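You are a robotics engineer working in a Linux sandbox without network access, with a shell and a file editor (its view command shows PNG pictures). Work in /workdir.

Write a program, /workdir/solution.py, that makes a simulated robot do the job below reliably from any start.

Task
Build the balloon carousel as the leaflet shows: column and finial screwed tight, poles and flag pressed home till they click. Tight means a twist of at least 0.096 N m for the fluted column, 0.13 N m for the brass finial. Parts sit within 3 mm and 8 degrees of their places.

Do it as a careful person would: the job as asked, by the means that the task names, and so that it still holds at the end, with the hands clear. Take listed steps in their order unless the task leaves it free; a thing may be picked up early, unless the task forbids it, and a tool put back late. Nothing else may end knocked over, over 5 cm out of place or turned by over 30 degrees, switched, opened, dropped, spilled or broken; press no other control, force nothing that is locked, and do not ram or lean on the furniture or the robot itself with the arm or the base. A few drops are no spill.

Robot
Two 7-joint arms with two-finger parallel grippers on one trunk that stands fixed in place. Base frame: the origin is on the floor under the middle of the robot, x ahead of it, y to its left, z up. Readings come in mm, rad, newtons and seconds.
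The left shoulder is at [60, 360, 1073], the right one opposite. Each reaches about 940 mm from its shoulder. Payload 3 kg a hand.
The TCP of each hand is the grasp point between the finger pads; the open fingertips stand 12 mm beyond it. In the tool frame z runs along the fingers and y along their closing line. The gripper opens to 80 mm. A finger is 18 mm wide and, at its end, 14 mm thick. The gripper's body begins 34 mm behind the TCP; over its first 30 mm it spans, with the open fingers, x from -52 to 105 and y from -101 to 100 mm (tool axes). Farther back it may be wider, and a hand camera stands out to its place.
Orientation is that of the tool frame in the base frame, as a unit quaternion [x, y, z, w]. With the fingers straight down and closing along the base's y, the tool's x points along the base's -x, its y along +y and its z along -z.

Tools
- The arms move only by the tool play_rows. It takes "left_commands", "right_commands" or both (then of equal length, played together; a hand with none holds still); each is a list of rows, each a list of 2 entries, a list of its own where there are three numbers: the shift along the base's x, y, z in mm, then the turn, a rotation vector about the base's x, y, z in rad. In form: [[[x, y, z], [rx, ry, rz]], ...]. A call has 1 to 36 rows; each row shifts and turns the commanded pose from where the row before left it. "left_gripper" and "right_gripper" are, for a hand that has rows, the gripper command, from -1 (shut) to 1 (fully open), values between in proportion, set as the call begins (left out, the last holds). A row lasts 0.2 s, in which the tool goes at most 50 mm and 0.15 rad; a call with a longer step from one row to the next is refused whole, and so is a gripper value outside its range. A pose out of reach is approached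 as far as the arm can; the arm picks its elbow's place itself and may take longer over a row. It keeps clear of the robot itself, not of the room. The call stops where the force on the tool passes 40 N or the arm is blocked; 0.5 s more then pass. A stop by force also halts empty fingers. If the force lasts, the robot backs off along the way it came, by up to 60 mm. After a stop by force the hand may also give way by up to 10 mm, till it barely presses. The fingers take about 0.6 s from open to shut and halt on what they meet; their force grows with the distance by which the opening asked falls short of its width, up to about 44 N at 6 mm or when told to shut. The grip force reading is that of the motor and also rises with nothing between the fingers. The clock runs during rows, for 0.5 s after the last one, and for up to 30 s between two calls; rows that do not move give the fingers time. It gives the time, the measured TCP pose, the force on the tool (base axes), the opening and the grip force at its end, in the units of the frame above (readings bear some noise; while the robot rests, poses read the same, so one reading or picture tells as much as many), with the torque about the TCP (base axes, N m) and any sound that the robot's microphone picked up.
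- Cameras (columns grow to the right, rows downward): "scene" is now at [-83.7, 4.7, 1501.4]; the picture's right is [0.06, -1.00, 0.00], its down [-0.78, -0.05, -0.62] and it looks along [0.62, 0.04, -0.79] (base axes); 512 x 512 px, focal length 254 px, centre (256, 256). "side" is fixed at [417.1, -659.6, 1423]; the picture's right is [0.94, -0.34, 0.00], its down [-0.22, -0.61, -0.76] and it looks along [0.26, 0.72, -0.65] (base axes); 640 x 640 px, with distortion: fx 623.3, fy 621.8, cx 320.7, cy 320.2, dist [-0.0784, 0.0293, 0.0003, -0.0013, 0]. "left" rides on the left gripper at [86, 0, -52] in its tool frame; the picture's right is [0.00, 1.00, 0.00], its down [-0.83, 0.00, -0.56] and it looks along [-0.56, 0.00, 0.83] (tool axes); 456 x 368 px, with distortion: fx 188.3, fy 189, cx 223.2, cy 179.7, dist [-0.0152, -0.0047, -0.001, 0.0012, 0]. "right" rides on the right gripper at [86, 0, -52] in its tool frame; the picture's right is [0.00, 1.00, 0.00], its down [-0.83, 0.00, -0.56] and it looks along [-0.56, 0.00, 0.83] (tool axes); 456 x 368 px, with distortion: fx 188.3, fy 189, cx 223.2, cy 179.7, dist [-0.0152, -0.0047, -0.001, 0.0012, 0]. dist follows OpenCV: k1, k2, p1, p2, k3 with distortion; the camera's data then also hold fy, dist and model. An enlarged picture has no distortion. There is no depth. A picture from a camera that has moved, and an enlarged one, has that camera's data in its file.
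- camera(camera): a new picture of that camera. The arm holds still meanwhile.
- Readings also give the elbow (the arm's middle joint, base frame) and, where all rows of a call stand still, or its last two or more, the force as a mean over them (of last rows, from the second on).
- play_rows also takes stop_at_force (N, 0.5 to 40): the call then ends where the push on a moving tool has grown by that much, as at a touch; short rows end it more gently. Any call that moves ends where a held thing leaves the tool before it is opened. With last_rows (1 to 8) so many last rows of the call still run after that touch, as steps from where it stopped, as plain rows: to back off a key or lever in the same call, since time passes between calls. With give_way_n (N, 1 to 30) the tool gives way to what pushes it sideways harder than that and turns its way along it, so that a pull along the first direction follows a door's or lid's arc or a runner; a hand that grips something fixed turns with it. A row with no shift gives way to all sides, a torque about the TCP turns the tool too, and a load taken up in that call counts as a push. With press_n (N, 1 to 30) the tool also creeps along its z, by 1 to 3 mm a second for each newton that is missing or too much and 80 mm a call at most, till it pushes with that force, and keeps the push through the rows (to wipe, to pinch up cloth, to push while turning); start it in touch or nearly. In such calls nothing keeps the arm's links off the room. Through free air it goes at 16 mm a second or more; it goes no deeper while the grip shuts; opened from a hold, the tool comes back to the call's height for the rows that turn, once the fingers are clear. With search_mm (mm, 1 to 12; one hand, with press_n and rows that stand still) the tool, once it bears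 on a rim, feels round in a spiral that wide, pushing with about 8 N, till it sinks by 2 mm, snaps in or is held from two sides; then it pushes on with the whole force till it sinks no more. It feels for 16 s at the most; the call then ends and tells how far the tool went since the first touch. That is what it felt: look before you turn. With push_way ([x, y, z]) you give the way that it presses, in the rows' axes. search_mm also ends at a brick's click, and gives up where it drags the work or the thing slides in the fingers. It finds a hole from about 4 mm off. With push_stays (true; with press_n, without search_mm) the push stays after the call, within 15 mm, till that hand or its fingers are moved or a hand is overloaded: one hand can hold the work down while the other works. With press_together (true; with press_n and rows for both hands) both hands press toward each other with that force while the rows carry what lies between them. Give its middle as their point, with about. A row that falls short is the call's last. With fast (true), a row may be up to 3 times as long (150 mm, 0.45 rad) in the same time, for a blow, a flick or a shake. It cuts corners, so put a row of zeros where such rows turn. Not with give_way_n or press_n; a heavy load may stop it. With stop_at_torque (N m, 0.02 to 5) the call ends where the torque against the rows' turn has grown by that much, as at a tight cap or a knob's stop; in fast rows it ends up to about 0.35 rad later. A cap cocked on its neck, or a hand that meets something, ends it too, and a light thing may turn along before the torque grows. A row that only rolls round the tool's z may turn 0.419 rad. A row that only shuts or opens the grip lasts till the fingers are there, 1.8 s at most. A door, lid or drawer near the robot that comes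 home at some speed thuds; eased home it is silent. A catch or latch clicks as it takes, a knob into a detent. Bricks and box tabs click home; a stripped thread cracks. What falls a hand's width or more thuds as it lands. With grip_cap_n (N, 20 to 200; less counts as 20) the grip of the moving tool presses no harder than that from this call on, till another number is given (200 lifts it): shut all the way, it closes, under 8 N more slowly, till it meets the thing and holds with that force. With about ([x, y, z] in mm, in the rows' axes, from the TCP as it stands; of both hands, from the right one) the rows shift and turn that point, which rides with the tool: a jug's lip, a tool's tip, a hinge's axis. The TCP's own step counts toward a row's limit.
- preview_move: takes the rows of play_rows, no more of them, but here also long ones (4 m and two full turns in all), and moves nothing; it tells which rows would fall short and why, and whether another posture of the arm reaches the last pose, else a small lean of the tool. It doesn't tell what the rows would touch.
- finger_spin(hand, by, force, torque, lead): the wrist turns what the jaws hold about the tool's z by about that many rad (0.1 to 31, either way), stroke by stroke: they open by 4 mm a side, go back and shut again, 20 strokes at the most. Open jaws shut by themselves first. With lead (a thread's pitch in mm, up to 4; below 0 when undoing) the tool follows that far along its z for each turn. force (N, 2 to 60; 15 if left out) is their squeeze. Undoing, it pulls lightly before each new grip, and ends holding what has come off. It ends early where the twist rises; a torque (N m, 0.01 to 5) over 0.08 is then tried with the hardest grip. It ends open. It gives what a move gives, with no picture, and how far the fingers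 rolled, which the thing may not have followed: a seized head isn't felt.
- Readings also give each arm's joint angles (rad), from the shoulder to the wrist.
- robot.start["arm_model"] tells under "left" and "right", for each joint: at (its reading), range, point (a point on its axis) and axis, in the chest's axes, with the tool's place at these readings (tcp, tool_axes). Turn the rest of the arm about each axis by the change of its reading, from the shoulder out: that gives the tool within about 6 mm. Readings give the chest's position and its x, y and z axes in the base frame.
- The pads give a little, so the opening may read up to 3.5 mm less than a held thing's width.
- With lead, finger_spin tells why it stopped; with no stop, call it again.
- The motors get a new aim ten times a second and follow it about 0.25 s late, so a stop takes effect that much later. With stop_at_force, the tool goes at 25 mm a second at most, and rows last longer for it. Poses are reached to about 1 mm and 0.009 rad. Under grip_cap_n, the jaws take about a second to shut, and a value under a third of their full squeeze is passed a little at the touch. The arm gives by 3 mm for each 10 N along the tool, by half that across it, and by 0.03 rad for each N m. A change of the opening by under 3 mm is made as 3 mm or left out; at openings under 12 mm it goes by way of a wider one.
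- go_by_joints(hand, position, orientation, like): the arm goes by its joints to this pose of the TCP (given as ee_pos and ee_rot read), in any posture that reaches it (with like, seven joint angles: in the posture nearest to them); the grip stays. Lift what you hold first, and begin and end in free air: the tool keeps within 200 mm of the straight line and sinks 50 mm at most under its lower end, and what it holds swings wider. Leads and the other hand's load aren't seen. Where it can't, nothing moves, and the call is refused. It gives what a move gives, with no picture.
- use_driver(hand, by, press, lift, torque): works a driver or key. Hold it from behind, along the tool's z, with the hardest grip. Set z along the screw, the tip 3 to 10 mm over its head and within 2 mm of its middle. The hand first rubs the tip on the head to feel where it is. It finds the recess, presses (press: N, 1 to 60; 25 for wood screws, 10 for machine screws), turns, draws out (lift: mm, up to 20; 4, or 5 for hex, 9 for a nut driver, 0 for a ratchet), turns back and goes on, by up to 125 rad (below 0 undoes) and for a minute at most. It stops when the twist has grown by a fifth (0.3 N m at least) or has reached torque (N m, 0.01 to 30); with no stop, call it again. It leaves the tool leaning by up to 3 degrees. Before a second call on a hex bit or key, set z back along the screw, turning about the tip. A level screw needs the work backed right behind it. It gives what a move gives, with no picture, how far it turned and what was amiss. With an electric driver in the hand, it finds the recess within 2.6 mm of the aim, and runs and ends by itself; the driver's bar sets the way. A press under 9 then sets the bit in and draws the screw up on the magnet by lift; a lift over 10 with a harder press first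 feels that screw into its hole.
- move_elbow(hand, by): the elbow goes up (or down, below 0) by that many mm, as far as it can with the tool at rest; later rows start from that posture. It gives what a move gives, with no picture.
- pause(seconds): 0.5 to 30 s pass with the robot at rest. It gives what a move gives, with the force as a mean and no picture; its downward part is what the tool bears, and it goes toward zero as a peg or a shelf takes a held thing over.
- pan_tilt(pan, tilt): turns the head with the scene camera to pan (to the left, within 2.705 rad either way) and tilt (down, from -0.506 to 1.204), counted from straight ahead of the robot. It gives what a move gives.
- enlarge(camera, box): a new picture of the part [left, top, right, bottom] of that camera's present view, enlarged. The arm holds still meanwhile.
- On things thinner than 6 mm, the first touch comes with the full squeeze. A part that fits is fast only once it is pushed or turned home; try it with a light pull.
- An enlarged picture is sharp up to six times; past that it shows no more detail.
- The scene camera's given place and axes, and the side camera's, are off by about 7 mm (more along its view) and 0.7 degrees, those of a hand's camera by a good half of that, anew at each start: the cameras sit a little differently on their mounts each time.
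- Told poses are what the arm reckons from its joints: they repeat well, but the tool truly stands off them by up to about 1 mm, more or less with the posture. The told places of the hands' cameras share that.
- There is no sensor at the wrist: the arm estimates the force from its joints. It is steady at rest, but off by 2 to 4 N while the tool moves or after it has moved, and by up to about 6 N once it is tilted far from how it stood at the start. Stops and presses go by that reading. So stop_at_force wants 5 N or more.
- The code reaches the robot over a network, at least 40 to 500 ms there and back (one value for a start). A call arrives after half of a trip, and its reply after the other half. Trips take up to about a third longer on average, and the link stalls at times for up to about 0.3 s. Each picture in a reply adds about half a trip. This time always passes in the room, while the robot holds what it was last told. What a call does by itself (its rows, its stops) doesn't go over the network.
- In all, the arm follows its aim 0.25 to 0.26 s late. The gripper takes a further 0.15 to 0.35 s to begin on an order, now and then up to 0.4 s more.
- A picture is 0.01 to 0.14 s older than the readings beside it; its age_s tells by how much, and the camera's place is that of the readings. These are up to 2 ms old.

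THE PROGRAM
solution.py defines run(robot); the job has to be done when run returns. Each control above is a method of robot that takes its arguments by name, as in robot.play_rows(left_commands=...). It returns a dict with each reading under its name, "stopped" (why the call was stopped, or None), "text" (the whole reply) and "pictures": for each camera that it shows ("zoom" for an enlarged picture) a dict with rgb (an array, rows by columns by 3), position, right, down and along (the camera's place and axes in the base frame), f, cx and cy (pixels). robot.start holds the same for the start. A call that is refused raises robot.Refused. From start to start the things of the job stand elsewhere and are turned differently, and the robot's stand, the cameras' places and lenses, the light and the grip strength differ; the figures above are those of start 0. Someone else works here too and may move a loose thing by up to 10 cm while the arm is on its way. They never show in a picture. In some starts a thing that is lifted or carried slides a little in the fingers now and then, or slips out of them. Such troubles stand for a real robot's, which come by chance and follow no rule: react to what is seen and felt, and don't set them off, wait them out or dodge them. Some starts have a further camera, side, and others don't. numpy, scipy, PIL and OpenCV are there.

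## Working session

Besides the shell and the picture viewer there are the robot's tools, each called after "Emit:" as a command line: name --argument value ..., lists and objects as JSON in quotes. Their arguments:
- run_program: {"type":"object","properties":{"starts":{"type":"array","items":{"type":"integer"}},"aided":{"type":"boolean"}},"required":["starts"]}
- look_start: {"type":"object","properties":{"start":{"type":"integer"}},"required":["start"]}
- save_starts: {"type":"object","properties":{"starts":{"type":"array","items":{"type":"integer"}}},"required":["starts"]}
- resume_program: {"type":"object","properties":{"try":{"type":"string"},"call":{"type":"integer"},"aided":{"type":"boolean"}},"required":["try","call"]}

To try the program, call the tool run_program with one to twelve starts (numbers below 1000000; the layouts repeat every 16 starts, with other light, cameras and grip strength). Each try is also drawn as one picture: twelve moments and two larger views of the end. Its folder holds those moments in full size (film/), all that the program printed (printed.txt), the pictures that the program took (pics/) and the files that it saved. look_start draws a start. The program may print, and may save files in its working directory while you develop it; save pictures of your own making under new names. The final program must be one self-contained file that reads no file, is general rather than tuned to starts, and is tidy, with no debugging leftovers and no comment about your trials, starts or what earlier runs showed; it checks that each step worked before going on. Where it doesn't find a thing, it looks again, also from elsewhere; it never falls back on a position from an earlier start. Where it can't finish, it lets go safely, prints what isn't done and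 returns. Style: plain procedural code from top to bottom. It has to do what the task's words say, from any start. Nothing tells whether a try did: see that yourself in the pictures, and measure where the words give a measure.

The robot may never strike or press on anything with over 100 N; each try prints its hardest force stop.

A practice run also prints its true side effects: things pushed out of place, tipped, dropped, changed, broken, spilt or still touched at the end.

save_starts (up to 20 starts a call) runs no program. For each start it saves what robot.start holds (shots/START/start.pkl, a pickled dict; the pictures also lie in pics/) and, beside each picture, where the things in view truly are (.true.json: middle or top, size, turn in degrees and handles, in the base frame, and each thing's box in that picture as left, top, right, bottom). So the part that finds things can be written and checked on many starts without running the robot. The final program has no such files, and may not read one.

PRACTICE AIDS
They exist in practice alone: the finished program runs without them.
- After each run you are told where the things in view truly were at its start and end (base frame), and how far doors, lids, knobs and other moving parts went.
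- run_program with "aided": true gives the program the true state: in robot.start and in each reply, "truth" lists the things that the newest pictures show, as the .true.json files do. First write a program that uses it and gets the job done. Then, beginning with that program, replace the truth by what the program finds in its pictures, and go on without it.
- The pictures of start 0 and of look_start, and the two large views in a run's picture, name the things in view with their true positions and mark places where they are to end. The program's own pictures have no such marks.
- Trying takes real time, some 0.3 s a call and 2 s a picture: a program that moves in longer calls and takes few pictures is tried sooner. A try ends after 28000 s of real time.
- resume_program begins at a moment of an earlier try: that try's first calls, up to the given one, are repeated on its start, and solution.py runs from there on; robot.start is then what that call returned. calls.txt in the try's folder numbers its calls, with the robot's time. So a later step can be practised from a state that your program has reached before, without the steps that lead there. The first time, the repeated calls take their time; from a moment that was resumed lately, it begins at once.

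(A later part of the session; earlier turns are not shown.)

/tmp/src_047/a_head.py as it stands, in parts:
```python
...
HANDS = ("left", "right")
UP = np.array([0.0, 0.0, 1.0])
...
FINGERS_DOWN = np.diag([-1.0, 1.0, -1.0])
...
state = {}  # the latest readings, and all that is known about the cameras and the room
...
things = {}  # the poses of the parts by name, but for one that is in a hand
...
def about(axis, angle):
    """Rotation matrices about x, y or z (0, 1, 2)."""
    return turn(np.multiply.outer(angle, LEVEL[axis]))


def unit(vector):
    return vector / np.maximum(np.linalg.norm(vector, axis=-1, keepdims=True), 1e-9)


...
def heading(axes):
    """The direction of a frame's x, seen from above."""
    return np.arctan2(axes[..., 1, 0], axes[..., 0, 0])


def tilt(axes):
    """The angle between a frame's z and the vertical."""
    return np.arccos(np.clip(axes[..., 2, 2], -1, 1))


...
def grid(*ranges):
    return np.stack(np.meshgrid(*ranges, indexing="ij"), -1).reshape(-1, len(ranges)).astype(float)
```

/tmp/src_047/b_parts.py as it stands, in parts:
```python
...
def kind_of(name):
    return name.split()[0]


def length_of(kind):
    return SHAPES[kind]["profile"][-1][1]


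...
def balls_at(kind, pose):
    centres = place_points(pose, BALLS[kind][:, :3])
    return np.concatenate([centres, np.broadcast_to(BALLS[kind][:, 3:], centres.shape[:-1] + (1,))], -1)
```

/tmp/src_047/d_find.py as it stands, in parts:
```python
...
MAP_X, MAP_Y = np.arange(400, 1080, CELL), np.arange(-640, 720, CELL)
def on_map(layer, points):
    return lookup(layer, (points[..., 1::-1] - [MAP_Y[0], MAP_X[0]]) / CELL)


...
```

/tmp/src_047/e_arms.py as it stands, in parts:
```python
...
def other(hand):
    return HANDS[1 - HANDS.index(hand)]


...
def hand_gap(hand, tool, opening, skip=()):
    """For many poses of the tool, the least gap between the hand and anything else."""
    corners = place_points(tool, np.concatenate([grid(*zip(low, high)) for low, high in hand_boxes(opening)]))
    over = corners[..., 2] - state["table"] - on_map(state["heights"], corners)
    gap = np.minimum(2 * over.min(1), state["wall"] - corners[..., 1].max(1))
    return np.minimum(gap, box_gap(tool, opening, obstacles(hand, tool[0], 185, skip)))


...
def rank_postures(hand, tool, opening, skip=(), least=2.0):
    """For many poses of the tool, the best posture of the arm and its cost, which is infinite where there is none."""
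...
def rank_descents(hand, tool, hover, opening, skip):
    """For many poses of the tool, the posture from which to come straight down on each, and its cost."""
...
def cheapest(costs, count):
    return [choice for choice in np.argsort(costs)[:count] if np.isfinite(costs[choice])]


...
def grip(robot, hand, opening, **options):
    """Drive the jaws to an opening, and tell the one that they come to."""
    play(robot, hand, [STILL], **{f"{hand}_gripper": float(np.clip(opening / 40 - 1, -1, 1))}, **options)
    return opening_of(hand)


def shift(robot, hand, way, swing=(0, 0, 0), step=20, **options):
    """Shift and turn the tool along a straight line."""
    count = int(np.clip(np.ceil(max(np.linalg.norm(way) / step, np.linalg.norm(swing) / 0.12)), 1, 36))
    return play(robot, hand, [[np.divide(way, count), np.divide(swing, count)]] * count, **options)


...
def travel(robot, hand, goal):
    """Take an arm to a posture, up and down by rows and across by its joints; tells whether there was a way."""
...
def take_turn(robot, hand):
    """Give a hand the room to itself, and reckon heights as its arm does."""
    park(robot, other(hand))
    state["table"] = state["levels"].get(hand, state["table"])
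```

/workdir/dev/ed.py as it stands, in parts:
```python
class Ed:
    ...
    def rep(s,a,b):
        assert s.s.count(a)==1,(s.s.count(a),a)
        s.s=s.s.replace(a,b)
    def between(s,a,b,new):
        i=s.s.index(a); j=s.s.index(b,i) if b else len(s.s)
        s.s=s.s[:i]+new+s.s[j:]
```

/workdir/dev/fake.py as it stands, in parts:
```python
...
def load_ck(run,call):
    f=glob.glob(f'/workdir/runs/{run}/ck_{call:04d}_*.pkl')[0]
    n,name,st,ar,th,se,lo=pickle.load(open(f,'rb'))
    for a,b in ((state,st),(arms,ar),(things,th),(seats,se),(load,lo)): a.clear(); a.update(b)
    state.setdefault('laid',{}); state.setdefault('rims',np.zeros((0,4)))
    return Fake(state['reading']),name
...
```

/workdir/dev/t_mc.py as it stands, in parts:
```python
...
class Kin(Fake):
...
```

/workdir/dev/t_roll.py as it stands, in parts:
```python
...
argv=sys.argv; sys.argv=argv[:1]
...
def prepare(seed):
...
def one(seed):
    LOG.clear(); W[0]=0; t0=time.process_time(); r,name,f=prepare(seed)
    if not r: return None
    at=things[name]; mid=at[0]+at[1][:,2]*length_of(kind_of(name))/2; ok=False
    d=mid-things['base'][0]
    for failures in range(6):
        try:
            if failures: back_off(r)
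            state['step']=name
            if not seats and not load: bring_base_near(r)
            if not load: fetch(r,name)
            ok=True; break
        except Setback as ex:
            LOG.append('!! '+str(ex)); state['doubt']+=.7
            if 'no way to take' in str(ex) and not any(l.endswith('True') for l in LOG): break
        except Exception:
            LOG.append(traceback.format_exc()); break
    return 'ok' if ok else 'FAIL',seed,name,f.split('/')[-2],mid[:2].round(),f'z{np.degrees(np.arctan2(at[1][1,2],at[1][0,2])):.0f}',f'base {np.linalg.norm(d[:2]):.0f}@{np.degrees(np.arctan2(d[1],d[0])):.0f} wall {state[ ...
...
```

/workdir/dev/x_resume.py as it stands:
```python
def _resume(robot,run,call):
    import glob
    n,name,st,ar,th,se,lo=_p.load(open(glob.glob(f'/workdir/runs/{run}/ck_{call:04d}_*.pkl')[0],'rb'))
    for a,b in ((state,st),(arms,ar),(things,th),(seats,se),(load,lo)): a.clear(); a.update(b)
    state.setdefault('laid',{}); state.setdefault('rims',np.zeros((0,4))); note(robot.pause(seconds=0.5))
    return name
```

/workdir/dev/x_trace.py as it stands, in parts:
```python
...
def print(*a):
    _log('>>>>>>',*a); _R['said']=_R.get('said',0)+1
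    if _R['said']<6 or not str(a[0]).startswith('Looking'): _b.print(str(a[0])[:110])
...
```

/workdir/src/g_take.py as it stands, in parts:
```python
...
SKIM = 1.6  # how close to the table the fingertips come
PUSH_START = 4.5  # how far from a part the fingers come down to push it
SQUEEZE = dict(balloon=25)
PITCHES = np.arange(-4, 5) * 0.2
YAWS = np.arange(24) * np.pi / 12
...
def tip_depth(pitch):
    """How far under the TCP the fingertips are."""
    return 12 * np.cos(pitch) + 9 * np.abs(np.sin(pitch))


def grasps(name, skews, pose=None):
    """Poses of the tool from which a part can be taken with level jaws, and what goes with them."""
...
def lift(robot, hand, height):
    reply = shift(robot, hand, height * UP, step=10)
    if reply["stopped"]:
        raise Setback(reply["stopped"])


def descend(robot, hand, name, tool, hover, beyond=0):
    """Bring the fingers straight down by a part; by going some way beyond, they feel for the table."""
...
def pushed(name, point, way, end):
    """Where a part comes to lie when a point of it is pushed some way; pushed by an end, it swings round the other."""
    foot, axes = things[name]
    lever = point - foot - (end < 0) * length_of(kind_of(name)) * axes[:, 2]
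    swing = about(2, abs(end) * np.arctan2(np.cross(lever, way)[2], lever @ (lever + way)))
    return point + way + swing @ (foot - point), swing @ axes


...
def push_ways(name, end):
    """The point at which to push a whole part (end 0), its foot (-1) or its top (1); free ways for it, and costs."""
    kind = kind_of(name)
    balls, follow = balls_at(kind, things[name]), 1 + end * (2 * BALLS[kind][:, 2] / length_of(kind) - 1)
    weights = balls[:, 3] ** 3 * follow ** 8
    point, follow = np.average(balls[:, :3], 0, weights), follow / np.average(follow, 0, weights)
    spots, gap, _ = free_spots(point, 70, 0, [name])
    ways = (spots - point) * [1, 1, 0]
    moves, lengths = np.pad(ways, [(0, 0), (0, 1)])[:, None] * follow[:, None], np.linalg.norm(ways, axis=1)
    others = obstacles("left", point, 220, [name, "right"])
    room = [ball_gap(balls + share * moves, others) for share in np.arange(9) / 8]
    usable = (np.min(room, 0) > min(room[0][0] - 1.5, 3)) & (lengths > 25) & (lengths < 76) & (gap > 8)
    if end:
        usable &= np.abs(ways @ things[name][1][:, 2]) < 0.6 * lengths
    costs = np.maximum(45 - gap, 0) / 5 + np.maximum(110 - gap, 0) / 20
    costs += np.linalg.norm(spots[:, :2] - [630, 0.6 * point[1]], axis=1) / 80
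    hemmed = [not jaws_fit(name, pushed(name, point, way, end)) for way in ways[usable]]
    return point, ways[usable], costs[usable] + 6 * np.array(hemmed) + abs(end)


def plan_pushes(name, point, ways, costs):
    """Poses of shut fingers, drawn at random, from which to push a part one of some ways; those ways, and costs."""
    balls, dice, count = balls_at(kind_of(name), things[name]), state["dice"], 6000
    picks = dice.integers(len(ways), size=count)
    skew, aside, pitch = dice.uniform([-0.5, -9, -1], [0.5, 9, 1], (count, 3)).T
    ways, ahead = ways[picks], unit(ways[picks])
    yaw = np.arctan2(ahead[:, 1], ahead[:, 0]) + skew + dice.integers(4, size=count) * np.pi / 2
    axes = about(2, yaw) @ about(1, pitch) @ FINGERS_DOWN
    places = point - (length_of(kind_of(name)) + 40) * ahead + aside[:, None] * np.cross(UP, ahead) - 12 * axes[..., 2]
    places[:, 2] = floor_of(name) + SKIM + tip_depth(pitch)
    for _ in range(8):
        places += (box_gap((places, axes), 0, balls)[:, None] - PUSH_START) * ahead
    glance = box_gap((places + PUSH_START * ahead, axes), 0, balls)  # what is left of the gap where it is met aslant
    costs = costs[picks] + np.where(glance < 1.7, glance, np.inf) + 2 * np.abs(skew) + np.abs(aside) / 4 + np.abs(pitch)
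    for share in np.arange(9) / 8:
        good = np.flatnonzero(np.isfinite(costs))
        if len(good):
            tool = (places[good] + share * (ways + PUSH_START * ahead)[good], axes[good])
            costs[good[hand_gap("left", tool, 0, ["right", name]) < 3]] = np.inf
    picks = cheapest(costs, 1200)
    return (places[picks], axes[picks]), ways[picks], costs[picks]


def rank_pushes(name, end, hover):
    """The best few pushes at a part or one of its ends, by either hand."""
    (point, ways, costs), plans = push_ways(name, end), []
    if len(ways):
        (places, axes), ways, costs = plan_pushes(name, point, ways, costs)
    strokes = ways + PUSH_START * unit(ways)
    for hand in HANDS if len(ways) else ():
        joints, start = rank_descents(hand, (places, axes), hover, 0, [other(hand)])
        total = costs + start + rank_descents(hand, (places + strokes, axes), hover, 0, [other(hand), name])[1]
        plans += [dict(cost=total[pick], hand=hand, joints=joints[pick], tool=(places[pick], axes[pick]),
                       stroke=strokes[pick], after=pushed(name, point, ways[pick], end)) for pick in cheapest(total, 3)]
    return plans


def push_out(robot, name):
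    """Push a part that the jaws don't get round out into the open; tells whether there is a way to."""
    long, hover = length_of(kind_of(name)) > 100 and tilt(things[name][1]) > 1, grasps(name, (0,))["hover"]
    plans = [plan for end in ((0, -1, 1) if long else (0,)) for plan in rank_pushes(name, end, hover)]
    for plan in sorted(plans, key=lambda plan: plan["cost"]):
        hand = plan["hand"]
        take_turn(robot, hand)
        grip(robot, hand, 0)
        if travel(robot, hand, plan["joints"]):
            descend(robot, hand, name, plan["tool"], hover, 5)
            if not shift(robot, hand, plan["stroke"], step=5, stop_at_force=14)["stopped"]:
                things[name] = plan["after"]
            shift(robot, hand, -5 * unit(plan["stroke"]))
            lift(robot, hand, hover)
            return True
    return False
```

```bash
cd /workdir && cut -c1-220 runs/048_start89/trace.txt | grep -v "^      \|search .16\|base_turn" | head -60; grep "\*\*\*" runs/048_start89/trace.txt;  python3 dev/calls.py 048_start89 120 160 | cut -c1-200 | grep -v "go_by\|enlarge"
```

```text
   180  120   locate [2] column  -> 3.56 <[862.3 156.8 731.6] h14 t89.9>
   180  120  look_closely column  -> None 
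   180  120  pick_up column {..}  -> False {}
   180  120   pick_up column {..} [-0.8 -0.4  0.   0.4  0.8]  -> False {}
   180  120  shift_aside column  -> False 
   180  120  push_out column  -> False 
   180  120 fit_part column  -> ! 
>>>>>> Looking again: there is no way to take the column.
   190  123 back_off   -> None 
   220  153  find_base [16]  -> None 
   220  153 take_stock 1  -> None 
   256  158   locate [2] column  -> 2.91 <[862.  157.1 731.1] h-165 t89.7>
   256  158  look_closely column  -> None 
   256  158  pick_up column {..}  -> False {}
   256  158   pick_up column {..} [-0.8 -0.4  0.   0.4  0.8]  -> False {}
   256  158  shift_aside column  -> False 
   256  158  push_out column  -> False 
   256  158 fit_part column  -> ! 
>>>>>> Looking again: there is no way to take the column.
   265  161 back_off   -> None 
   293  191  find_base [16]  -> None 
   293  191 take_stock 2  -> None 
   330  196   locate [2] column  -> 2.34 <[861.  158.  732.1] h13 t90.5>
   330  196  look_closely column  -> None 
   330  196  pick_up column {..}  -> False {}
   330  196   pick_up column {..} [-0.8 -0.4  0.   0.4  0.8]  -> False {}
   330  196  shift_aside column  -> False 
   330  196  push_out column  -> False 
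   330  196 fit_part column  -> ! 
>>>>>> Looking again: there is no way to take the column.
   340  199 back_off   -> None 
   368  229  find_base [16]  -> None 
   368  229 take_stock 3  -> None 
   403  234   locate [2] column  -> 1.83 <[861.7 157.5 731.3] h16 t89.7>
   403  234  look_closely column  -> None 
   403  234  pick_up column {..}  -> False {}
   403  234   pick_up column {..} [-0.8 -0.4  0.   0.4  0.8]  -> False {}
   403  234  shift_aside column  -> False 
   403  234  push_out column  -> False 
   403  234 fit_part column  -> ! 
>>>>>> Looking again: there is no way to take the column.
   414  237 back_off   -> None 
   442  267  find_base [16]  -> None 
   442  267 take_stock 4  -> None 
   474  272   locate [2] column  -> 3.10 <[862.  156.7 731.5] h-167 t89.9>
   474  272  look_closely column  -> None 
   474  272  pick_up column {..}  -> False {}
   474  272   pick_up column {..} [-0.8 -0.4  0.   0.4  0.8]  -> False {}
   474  272  shift_aside column  -> False 
   474  272  push_out column  -> False 
   474  272 fit_part column  -> ! 
>>>>>> Looking again: there is no way to take the column.
   484  275 back_off   -> None 
   513  305  find_base [16]  -> None 
   513  305 take_stock 5  -> None 
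   551  310   locate [2] column  -> 6.67 <[861.4 156.8 733. ] h19 t91.0>
   551  310  look_closely column  -> None 
   551  310  pick_up column {..}  -> False {}
   551  310   pick_up column {..} [-0.8 -0.4  0.   0.4  0.8]  -> False {}
   551  310  shift_aside column  -> False 
121 pause r  {'seconds': 1} -> [340.4, -379.8, 1160.4] F [-0.6, 1.8, 0.6] Tz -0.08 op 80.0 
122 play_ l 1x [0. 0. 0.] [0. 0. 0.] {'left_gripper': 1.0} -> [815.6, 65.9, 867.2] F [-0.9, -1.5, -1.3] Tz -0.09 op 80.0 
123 play_ l 5x [ 0.  0. 45.] [0. 0. 0.] {} -> [815.9, 66.1, 911.6] F [-0.5, -1.7, -2.4] Tz -0.09 op 80.0 
127 play_ r 1x [0. 0. 0.] [0. 0. 0.] {'right_gripper': 1.0} -> [340.4, -379.9, 1160.5] F [-1.1, 1.0, 0.2] Tz -0.02 op 80.0 
133 play_ r 1x [0. 0. 0.] [0. 0. 0.] {'right_gripper': 1.0} -> [599.7, -265.6, 1080.0] F [-0.1, 1.0, -0.5] Tz -0.07 op 80.0 
141 play_ l 1x [0. 0. 0.] [0. 0. 0.] {'left_gripper': 1.0} -> [340.4, 260.5, 1159.7] F [0.3, -0.3, -1.0] Tz 0.01 op 80.0 
148 play_ l 1x [0. 0. 0.] [0. 0. 0.] {'left_gripper': 1.0} -> [620.4, 135.3, 1080.1] F [-0.5, -1.1, -1.1] Tz -0.03 op 80.0 
155 play_ l 3x [ -0.4  -0.3 -75.2] [-0.  0.  0.] {} -> [848.4, 120.0, 841.6] F [-0.4, -1.3, -1.5] Tz -0.05 op 80.0 
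159 pause r  {'seconds': 1} -> [340.1, -379.7, 1159.7] F [-0.8, 1.5, -0.1] Tz -0.06 op 80.0 
160 play_ l 1x [0. 0. 0.] [0. 0. 0.] {'left_gripper': 1.0} -> [815.8, 66.6, 866.4] F [0.2, 0.1, -1.6] Tz -0.11 op 80.0 
```

```bash
cd /workdir && ls runs/048_start89 | head; cat > /tmp/r3.py <<'EOF'
import sys
sys.argv=sys.argv[:1]
exec(open('/workdir/dev/t_roll.py').read())
r,_=load_ck('048_start89',120); name='column'; r=Kin(state['reading']); r.say=False
print(things[name], np.interp([0,80,160],MAP_Y,state['back']))
def show(fn):
    img=np.full((1100,1900,3),255,np.uint8); P=lambda x,y:(int((560-y)*1.9),int((1050-x)*1.9))
    X,Y=np.meshgrid(MAP_X,MAP_Y,indexing='ij')
    for x,y in zip(X[state['heights']>0],Y[state['heights']>0]): cv2.circle(img,P(x,y),3,(200,220,240),-1)
    for b in np.concatenate([state['sheet'],state['rims']]): cv2.circle(img,P(b[0],b[1]),max(1,int(b[3]*1.9)),(150,150,150),1)
    for n,p in things.items():
        for b in balls_at(kind_of(n),p): cv2.circle(img,P(b[0],b[1]),max(1,int(b[3]*1.9)),(0,0,255) if n==name else (160,80,0),1)
    cv2.imwrite(fn,cv2.resize(img,None,fx=.6,fy=.6,interpolation=cv2.INTER_AREA))
show('/tmp/v.png')
hover=grasps(name,(0,))['hover']
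for end in (0,-1,1):
    point,ways,costs=push_ways(name,end)
    print(end,point.round(),len(ways),ways[np.argsort(costs)][:40,:2].round().tolist())
    if len(ways):
        tool,w,c=plan_pushes(name,point,ways,costs); print(' tools',len(c), np.unique(w[:,:2].round(),axis=0).tolist())
        if len(c):
          for hand in HANDS:
            a=rank_descents(hand,tool,hover,0,[other(hand)])[1]; b=rank_descents(hand,(tool[0]+w+PUSH_START*unit(w),tool[1]),hover,0,[other(hand),name])[1]
            print('  ',hand,np.isfinite(a).sum(),np.isfinite(b).sum(),np.isfinite(a+b).sum(), np.isfinite(rank_postures(hand,tool,0,[other(hand)])[1]).sum())
EOF
python3 /tmp/r3.py 2>&1 | cut -c1-700
```

```text
calls.pkl
calls.txt
ck_0115_column.pkl
ck_0120_setback.pkl
ck_0153_column.pkl
ck_0158_setback.pkl
ck_0191_column.pkl
ck_0196_setback.pkl
ck_0229_column.pkl
ck_0234_setback.pkl
(array([862.3 , 156.77, 731.63]), array([[ 0.41, -0.88,  0.24],
       [ 0.1 , -0.22, -0.97],
       [ 0.91,  0.42,  0.  ]])) [900. 900. 900.]
0 [875. 106. 732.] 39 [[-70.0, -20.0], [-70.0, -10.0], [-70.0, 0.0], [-70.0, 10.0], [-70.0, 20.0], [-60.0, -40.0], [-60.0, -30.0], [-60.0, -20.0], [-60.0, -10.0], [-60.0, 0.0], [-60.0, 10.0], [-60.0, 20.0], [-50.0, -40.0], [-50.0, -50.0], [-50.0, -30.0], [-50.0, -20.0], [-50.0, -10.0], [-50.0, 0.0], [-50.0, 10.0], [-50.0, 20.0], [-40.0, -40.0], [-40.0, -50.0], [-40.0, -30.0], [-40.0, -60.0], [-40.0, -20.0], [-40.0, -10.0], [-40.0, 0.0], [-40.0, 10.0], [-40.0, 20.0], [-30.0, -40.0], [-30.0, -50.0], [-30.0, -30.0], [-30.0, -60.0], [-30.0, -20.0], [-30.0, -10.0], [-30.0, 0.0], [-30.0, 10.0], [-30.0, 20.0], [-30.0, 30.0]]
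 tools 0 []
-1 [867. 137. 732.] 32 [[-70.0, -20.0], [-70.0, -10.0], [-70.0, 0.0], [-60.0, -40.0], [-60.0, -30.0], [-60.0, -20.0], [-60.0, -10.0], [-60.0, 0.0], [-50.0, -50.0], [-50.0, -40.0], [-50.0, -30.0], [-70.0, 10.0], [-50.0, -20.0], [-50.0, -10.0], [-50.0, 0.0], [-60.0, 10.0], [-50.0, 10.0], [-70.0, 20.0], [-60.0, 20.0], [-40.0, -40.0], [-40.0, -30.0], [-40.0, -20.0], [-50.0, 20.0], [-40.0, -10.0], [-40.0, 0.0], [-40.0, 10.0], [-30.0, -20.0], [-30.0, -10.0], [-30.0, -30.0], [-30.0, 0.0], [-30.0, 10.0], [-20.0, -20.0]]
 tools 0 []
1 [888.  56. 732.] 26 [[-70.0, -20.0], [-70.0, -10.0], [-70.0, 0.0], [-70.0, 10.0], [-70.0, 20.0], [-60.0, -20.0], [-60.0, -30.0], [-60.0, -10.0], [-60.0, -40.0], [-60.0, 0.0], [-60.0, 10.0], [-60.0, 20.0], [-50.0, -20.0], [-50.0, -30.0], [-50.0, -10.0], [-50.0, -40.0], [-50.0, 0.0], [-50.0, -50.0], [-50.0, 10.0], [-50.0, 20.0], [-40.0, -20.0], [-40.0, -30.0], [-40.0, -10.0], [-40.0, -40.0], [-40.0, 0.0], [-40.0, 10.0]]
 tools 0 []
```

View /tmp/v.png

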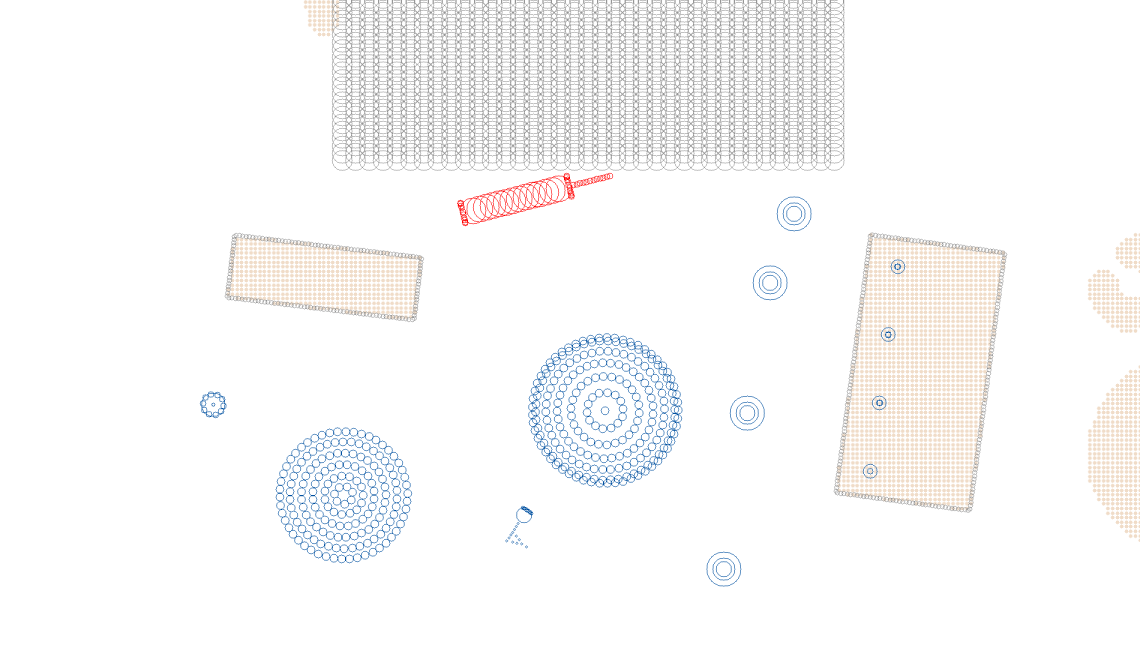

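```bash
cd /workdir && python3 - <<'EOF'
import sys
sys.path.insert(0,'/workdir/dev')
from ed import Ed
with Ed('src/g_take.py') as e:
    e.rep('''(lengths > 25) & (lengths < 76) & (gap > 8)
''','''(lengths > 25) & (lengths < 76)
    usable &= (spots[:, 0] > min(state["front"] + 30, point[0])) & (on_map(state["heights"], spots) == 0)
''')
    e.rep('''    costs = np.maximum(45 - gap, 0) / 5 + np.maximum(110 - gap, 0) / 20
''','''    costs = np.maximum(45 - gap, 0) / 5 + np.maximum(110 - gap, 0) / 20 + np.maximum(50 - room[-1], 0) / 5
''')
EOF
python3 /tmp/r3.py 2>&1 | cut -c1-400 | grep -v "^[-01]"; (time python3 dev/t_roll.py - 27 86 105 107 117 122 121 154 52 96) 2>&1 | cut -c1-300
```

```text
(array([862.3 , 156.77, 731.63]), array([[ 0.41, -0.88,  0.24],
       [ 0.1 , -0.22, -0.97],
       [ 0.91,  0.42,  0.  ]])) [900. 900. 900.]
 tools 41 [[-10.0, -70.0], [-10.0, -60.0], [-10.0, 40.0], [-10.0, 70.0], [0.0, -70.0], [0.0, -60.0], [0.0, -50.0], [0.0, -40.0], [0.0, -30.0], [0.0, 30.0], [0.0, 40.0], [0.0, 50.0], [0.0, 60.0]]
   left 20 21 14 20
   right 0 0 0 0
 tools 0 []
 tools 0 []
FAIL 27 finial 032_start76 [901. 169.] z73 base 250@30 wall 375 back 6 3s | shift_aside False ; push_out False ; !! finial
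FAIL 105 finial 032_start84 [647.  33.] z38 base 75@151 wall 455 back 257 3s | shift_aside False ; push_out False ; !! finial
FAIL 86 balloon green 046_start98 [891. -87.] z70 base 234@-24 wall 579 back 17 27s | shift_aside False ; push_out True ; shift_aside False ; push_out False ; !! green ; shift_aside False ; push_out True ; shift_aside False ; push_out False ; !! green
FAIL 107 balloon green 032_start78 [767.  58.] z89 base 107@0 wall 482 back 309 22s | shift_aside False ; push_out True ; shift_aside False ; push_out False ; !! green ; shift_aside False ; push_out False ; !! green ; shift_aside False ; push_out False
FAIL 117 finial 032_start79 [889. 112.] z63 base 219@29 wall 380 back 6 3s | shift_aside False ; push_out False ; !! finial
FAIL 122 balloon blue 046_start96 [ 919. -171.] z70 base 340@-36 wall 663 back 13 12s | shift_aside False ; push_out True ; shift_aside False ; push_out False ; !! blue ; shift_aside False ; push_out False ; !! blue ; shift_aside False ; push_out False
FAIL 154 flag 032_start85 [883. 238.] z-96 base 320@55 wall 254 back 19 22s | shift_aside False ; push_out True ; shift_aside False ; push_out True ; shift_aside False ; push_out True ; shift_aside False ; push_out True ; !! flag ; shift_aside False
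ok 121 pole 4 032_start84 [740. -69.] z-166 base 72@-68 wall 557 back 167 42s | shift_aside False ; shift_aside True ; shift_aside False ; push_out False ; !! 4 ; shift_aside False ; push_out False ; !! 4 ; shift_aside False ; push_out False
FAIL 52 flag 046_start99 [880. 339.] z-130 base 343@50 wall 205 back 196 43s | shift_aside False ; push_out True ; shift_aside False ; push_out True ; shift_aside False ; push_out True ; shift_aside False ; push_out True ; !! flag ; shift_aside False
ok 96 column 046_start96 [844.  82.] z79 base 207@15 wall 410 back 102 93s | shift_aside False ; shift_aside True ; shift_aside False ; push_out True ; shift_aside False ; shift_aside True ; shift_aside False ; push_out True ; !! column ; shift_aside True

real	2m48.064s
user	4m15.816s
sys	0m14.002s
```

```bash
cd /workdir && python3 - <<'EOF'
import sys
sys.path.insert(0,'/workdir/dev')
from ed import Ed
with Ed('src/g_take.py') as e:
    e.rep('''PUSH_START = 4.5  # how far from a part the fingers come down to push it
''','''PUSH_START = 4.5  # how far from a part the fingers come down to push it
ROLL = 13.0  # how far a part rolls under a fingertip
''')
    e.rep('''    picks = cheapest(costs, 1200)
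    return (places[picks], axes[picks]), ways[picks], costs[picks]
''','''    picks = cheapest(costs, 1200)
    return (places[picks], axes[picks]), ways[picks], (ways + PUSH_START * ahead)[picks], costs[picks]


def plan_rolls(name, point, ways, costs):
    """Poses of shut fingers just over a part, from which to roll it a little along one of some ways; as for pushes."""
    balls = balls_at(kind_of(name), things[name])
    crest = balls[np.argmax(balls[:, 2] + balls[:, 3] - 0.1 * np.linalg.norm(balls[:, :3] - point, axis=1))]
    picks, skew, pitch = grid(cheapest(costs, 12), YAWS, np.arange(-3, 4) * 0.12).T
    ahead = unit(ways[picks.astype(int)])
    axes = about(2, np.arctan2(ahead[:, 1], ahead[:, 0]) + skew) @ about(1, pitch) @ FINGERS_DOWN
    places = crest[:3] - ROLL / 2 * ahead - 12 * axes[..., 2]
    places[:, 2] = crest[2] + crest[3] + 2.5 + tip_depth(pitch)
    return (places, axes), ROLL * ahead, 2 * ROLL * ahead, costs[picks.astype(int)] + 4 + 5 * np.abs(pitch)
''')
    e.rep('''    """Poses of shut fingers, drawn at random, from which to push a part one of some ways; those ways, and costs."""''',
          '''    """Poses of shut fingers from which to push a part one of some ways; those ways, the fingers' strokes, costs."""''')
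    e.between('def rank_pushes(name, end, hover):',None,'''def rank_pushes(name, end, hover):
    """The best few ways for either hand to push a part or one of its ends, or to roll it."""
    (point, *choices), plans = push_ways(name, end), []
    lying = tilt(things[name][1]) > 1
    for rolls in (False, True)[:1 + (lying and not end)] if len(choices[0]) else ():
        (places, axes), ways, strokes, costs = (plan_rolls if rolls else plan_pushes)(name, point, *choices)
        for hand in HANDS if len(ways) else ():
            joints, start = rank_descents(hand, (places, axes), hover, 0, [other(hand)])
            total = costs + start + rank_descents(hand, (places + strokes, axes), hover, 0, [other(hand), name])[1]
            plans += [dict(cost=total[i], hand=hand, joints=joints[i], tool=(places[i], axes[i]), stroke=strokes[i],
                           rolls=rolls, after=pushed(name, point, ways[i], end)) for i in cheapest(total, 3)]
    return plans


def push_out(robot, name):
    """Push or roll a part that the jaws don't get round out into the open; tells whether there is a way to."""
    long, hover = length_of(kind_of(name)) > 100 and tilt(things[name][1]) > 1, grasps(name, (0,))["hover"]
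    plans = [plan for end in ((0, -1, 1) if long else (0,)) for plan in rank_pushes(name, end, hover)]
    for plan in sorted(plans, key=lambda plan: plan["cost"]):
        hand, manner = plan["hand"], dict(step=2, press_n=6) if plan["rolls"] else dict(step=5, stop_at_force=14)
        take_turn(robot, hand)
        grip(robot, hand, 0)
        if travel(robot, hand, plan["joints"]):
            descend(robot, hand, name, plan["tool"], hover, 0 if plan["rolls"] else 5)
            if not shift(robot, hand, plan["stroke"], **manner)["stopped"]:
                things[name] = plan["after"]
            shift(robot, hand, 5 * (UP if plan["rolls"] else -unit(plan["stroke"])))
            lift(robot, hand, hover)
            return True
    return False
''')
EOF
awk 'length>120' src/*.py
sed -i "s/            if 'no way to take' in str(ex) and not any/            if 'no way to take' in str(ex) and failures>1 and not any/" dev/t_roll.py
(time python3 dev/t_roll.py - 27 86 105 107 117 122 121 154 52 96) 2>&1 | cut -c1-330
```

```text
FAIL 27 finial 032_start76 [901. 169.] z73 base 250@30 wall 375 back 6 32s | shift_aside False ; push_out False ; !! finial ; shift_aside False ; push_out True ; shift_aside False ; push_out False ; !! finial ; shift_aside False ; push_out False
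FAIL 105 finial 032_start84 [647.  33.] z38 base 75@151 wall 455 back 257 12s | shift_aside False ; push_out False ; !! finial ; shift_aside False ; push_out False ; !! finial ; shift_aside False ; push_out False ; !! finial
FAIL 86 balloon green 046_start98 [891. -87.] z70 base 234@-24 wall 579 back 17 46s | shift_aside False ; push_out True ; shift_aside False ; push_out False ; !! green ; shift_aside False ; push_out True ; shift_aside False ; push_out False ; !! green
ok 107 balloon green 032_start78 [767.  58.] z89 base 107@0 wall 482 back 309 19s | shift_aside False ; push_out True ; shift_aside False ; push_out True ; shift_aside False ; push_out True
FAIL 117 finial 032_start79 [889. 112.] z63 base 219@29 wall 380 back 6 31s | shift_aside False ; push_out False ; !! finial ; shift_aside False ; push_out False ; !! finial ; shift_aside False ; push_out True ; shift_aside False ; push_out False
FAIL 122 balloon blue 046_start96 [ 919. -171.] z70 base 340@-36 wall 663 back 13 22s | shift_aside False ; push_out True ; shift_aside False ; push_out False ; !! blue ; shift_aside False ; push_out False ; !! blue ; shift_aside False ; push_out False
ok 121 pole 4 032_start84 [740. -69.] z-166 base 72@-68 wall 557 back 167 41s | shift_aside False ; shift_aside True ; shift_aside False ; push_out True ; shift_aside False ; push_out True ; shift_aside False ; push_out True ; !! 4 ; shift_aside True
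FAIL 154 flag 032_start85 [883. 238.] z-96 base 320@55 wall 254 back 19 62s | shift_aside False ; push_out True ; shift_aside False ; push_out True ; shift_aside False ; push_out True ; shift_aside False ; push_out True ; !! flag ; shift_aside False
ok 52 flag 046_start99 [880. 339.] z-130 base 343@50 wall 205 back 196 39s | shift_aside False ; push_out True ; shift_aside False ; push_out True ; shift_aside False ; push_out True ; shift_aside False ; push_out True ; !! flag ; shift_aside False
ok 96 column 046_start96 [844.  82.] z79 base 207@15 wall 410 back 102 104s | shift_aside False ; shift_aside True ; shift_aside False ; push_out True ; shift_aside False ; shift_aside True ; shift_aside False ; push_out True ; !! column ; shift_aside True

real	4m17.308s
user	6m32.506s
sys	0m17.504s
```

```bash
cd /workdir && cat > /tmp/r4.py <<'EOF'
import sys
seeds=sys.argv[1:]; sys.argv=sys.argv[:1]
exec(open('/workdir/dev/t_roll.py').read())
for s in seeds:
    if s=='x': load_ck('048_start89',120); name='column'
    else: r,name,f=prepare(int(s))
    point,ways,costs=push_ways(name,0); print(s,name,point.round(),len(ways),ways[np.argsort(costs)[:3],:2].round().tolist(),np.sort(costs)[:3].round(1))
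    if not len(ways): continue
    tool,w,st,c=plan_rolls(name,point,ways,costs); hover=grasps(name,(0,))['hover']
    g=hand_gap('left',tool,0,['right']); g2=hand_gap('left',tool,0,['right',name])
    k=np.argsort(-g2)[:3]
    print('  gaps',g.max().round(1),g2[k].round(1),(g>2).sum(),'tilt',np.degrees(np.pi-tilt(tool[1][k])).round(),'head',np.degrees(heading(tool[1][k])).round())
    for hand in HANDS:
        a=rank_descents(hand,tool,hover,0,[other(hand)])[1]; b=rank_descents(hand,(tool[0]+st,tool[1]),hover,0,[other(hand),name])[1]
        print('  ',hand,np.isfinite(a).sum(),np.isfinite(b).sum(),np.isfinite(a+b).sum(), np.isfinite(rank_postures(hand,tool,0,[other(hand)])[1]).sum(), (a+b+c).min())
EOF
python3 /tmp/r4.py x 27 86 117 122 154 105 2>&1 | cut -c1-300
```

```text
x column [875. 106. 732.] 69 [[-70.0, -20.0], [-60.0, -40.0], [-60.0, -30.0]] [5.4 5.4 5.4]
  gaps 3.8 [25.6 24.8 24.5] 240 tilt [21. 21. 21.] head [ 180. -179.  174.]
   left 37 175 37 37 15.018994034311351
   right 0 0 0 0 inf
27 finial [899. 164. 733.] 83 [[-70.0, -20.0], [-70.0, -10.0], [-70.0, 0.0]] [7.1 7.1 7.2]
  gaps 2.2 [8.4 8.4 8.3] 1 tilt [21. 21. 21.] head [ 179.  177. -176.]
   left 0 77 0 0 inf
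   right 0 0 0 0 inf
86 balloon green [892. -83. 733.] 83 [[-70.0, 20.0], [-70.0, 10.0], [-70.0, 0.0]] [5.5 5.5 5.5]
  gaps 3.0 [17.9 17.8 17.7] 150 tilt [21. 21. 21.] head [-177.  179. -179.]
   left 0 0 0 0 inf
   right 0 19 0 0 inf
117 finial [887. 108. 732.] 83 [[-70.0, -20.0], [-70.0, -10.0], [-70.0, 0.0]] [6.9 6.9 6.9]
  gaps 2.1 [9.1 8.8 8.5] 1 tilt [21. 21. 21.] head [ 176.  179. -177.]
   left 0 53 0 0 inf
   right 0 0 0 0 inf
122 balloon blue [ 921. -167.  734.] 50 [[0.0, -70.0], [0.0, -60.0], [-10.0, -60.0]] [10.4 12.3 12.4]
  gaps 5.5 [19.8 19.8 19.8] 260 tilt [21. 21. 21.] head [180. 180. 180.]
   left 0 0 0 0 inf
   right 0 0 0 0 inf
154 flag [884. 248. 728.] 55 [[-10.0, 70.0], [0.0, 70.0], [-10.0, 60.0]] [ 8.8  9.3 10.5]
  gaps 5.5 [18.9 18.9 18.9] 266 tilt [21. 21. 21.] head [180. 180. 180.]
   left 127 217 127 127 16.46974506863763
   right 0 0 0 0 inf
105 finial [643.  30. 732.] 85 [[-50.0, 40.0], [-50.0, 50.0], [-50.0, 30.0]] [2.7 2.8 2.9]
  gaps -4.0 [-4. -4. -4.] 0 tilt [21. 21. 21.] head [-49. -64. -60.]
   left 0 26 0 0 inf
   right 0 26 0 0 inf
```

```bash
cd /workdir && python3 - <<'EOF'
import sys
sys.path.insert(0,'/workdir/dev')
from ed import Ed
with Ed('src/g_take.py') as e:
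    e.rep('''    crest = balls[np.argmax(balls[:, 2] + balls[:, 3] - 0.1 * np.linalg.norm(balls[:, :3] - point, axis=1))]
''','''    tops = balls[:, 2] + balls[:, 3]
    crest = balls[np.argmax(tops - 0.2 * np.linalg.norm(balls[:, :3] - point, axis=1)), :3]
''')
    e.rep('''    places = crest[:3] - ROLL / 2 * ahead - 12 * axes[..., 2]
    places[:, 2] = crest[2] + crest[3] + 2.5 + tip_depth(pitch)
''','''    places = crest - ROLL / 2 * ahead - 12 * axes[..., 2]
    places[:, 2] = tops.max() + 2.5 + tip_depth(pitch)
''')
    e.rep("np.arange(-3, 4) * 0.12).T","np.arange(-3, 4) * 0.15).T")
EOF
(time python3 dev/t_roll.py - 27 86 117 122) 2>&1 | cut -c1-330;  echo "def run(robot): _go_on(robot,'046_start89',114,'column')" > /tmp/x_r.py; python3 dev/build.py dev/x_trace.py dev/x_resume.py dev/x_go.py /tmp/x_r.py
```

```text
ok 27 finial 032_start76 [901. 169.] z73 base 250@30 wall 375 back 6 27s | shift_aside False ; push_out True ; shift_aside False ; push_out True ; shift_aside False ; push_out True ; shift_aside False ; push_out True ; !! finial ; shift_aside True
FAIL 86 balloon green 046_start98 [891. -87.] z70 base 234@-24 wall 579 back 17 47s | shift_aside False ; push_out True ; shift_aside False ; push_out False ; !! green ; shift_aside False ; push_out True ; shift_aside False ; push_out False ; !! green
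ok 117 finial 032_start79 [889. 112.] z63 base 219@29 wall 380 back 6 37s | shift_aside False ; push_out True ; shift_aside False ; push_out True ; shift_aside False ; push_out True ; shift_aside False ; push_out True ; !! finial ; shift_aside False
FAIL 122 balloon blue 046_start96 [ 919. -171.] z70 base 340@-36 wall 663 back 13 22s | shift_aside False ; push_out True ; shift_aside False ; push_out False ; !! blue ; shift_aside False ; push_out False ; !! blue ; shift_aside False ; push_out False

real	1m11.285s
user	2m4.465s
sys	0m8.843s
2414 lines
```

Emit:
resume_program --try "046_start89" --call 114

```text
start 89: the program ran to its end; ended at 1053 s after 470 calls; force stops 0; side effects: none; picture: runs/049_start89/film.png
truly, at the start (base frame, mm): carousel base middle [719.0, 69.0, 747.0], turned 179.0 degrees; little balloon middle [861.0, -136.0, 745.0], turned -170.0 degrees; little balloon middle [801.0, -115.0, 745.0], turned -178.0 degrees; little balloon middle [551.0, -74.0, 745.0], turned -172.0 degrees; little balloon middle [687.0, -95.0, 745.0], turned -90.0 degrees; striped canopy middle [615.0, 258.0, 739.0], turned -14.0 degrees; fluted column middle [799.0, 219.0, 803.0], turned -97.0 degrees; brass pole middle [636.0, -203.0, 788.0], turned -98.0 degrees; brass pole middle [695.0, -211.0, 788.0], turned -98.0 degrees; brass pole middle [755.0, -219.0, 788.0], turned -98.0 degrees; brass pole middle [814.0, -227.0, 788.0], turned -98.0 degrees; brass finial middle [694.0, 372.0, 734.0], turned 42.0 degrees; little flag middle [585.0, 100.0, 725.0], turned -124.0 degrees; carousel parts board middle [721.0, -247.0, 738.0], turned -98.0 degrees; peg board middle [806.0, 274.0, 732.0], turned -97.0 degrees; straw hat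 brim middle [650.0, -480.0, 729.0], turned -78.0 degrees
truly, at the end (base frame, mm): carousel base middle [689.0, 31.0, 747.0], turned 161.0 degrees; little balloon middle [861.0, -136.0, 745.0], turned -170.0 degrees; little balloon middle [801.0, -115.0, 745.0], turned -178.0 degrees; little balloon middle [551.0, -74.0, 745.0], turned -172.0 degrees; little balloon middle [687.0, -95.0, 745.0], turned -90.0 degrees; striped canopy middle [615.0, 258.0, 739.0], turned -14.0 degrees; fluted column middle [689.0, 31.0, 832.0], turned -20.0 degrees; brass pole middle [636.0, -203.0, 788.0], turned -98.0 degrees; brass pole middle [695.0, -211.0, 788.0], turned -98.0 degrees; brass pole middle [755.0, -219.0, 788.0], turned -98.0 degrees; brass pole middle [814.0, -227.0, 788.0], turned -98.0 degrees; brass finial middle [694.0, 372.0, 734.0], turned 42.0 degrees; little flag middle [585.0, 100.0, 725.0], turned -124.0 degrees
Looking again: the column is not where it was.
Looking again: there is no way to take the column.
Looking again: the base is not where it was.
Looking again: the base is not where it was.
Looking again: the base is not where it was.
left
```

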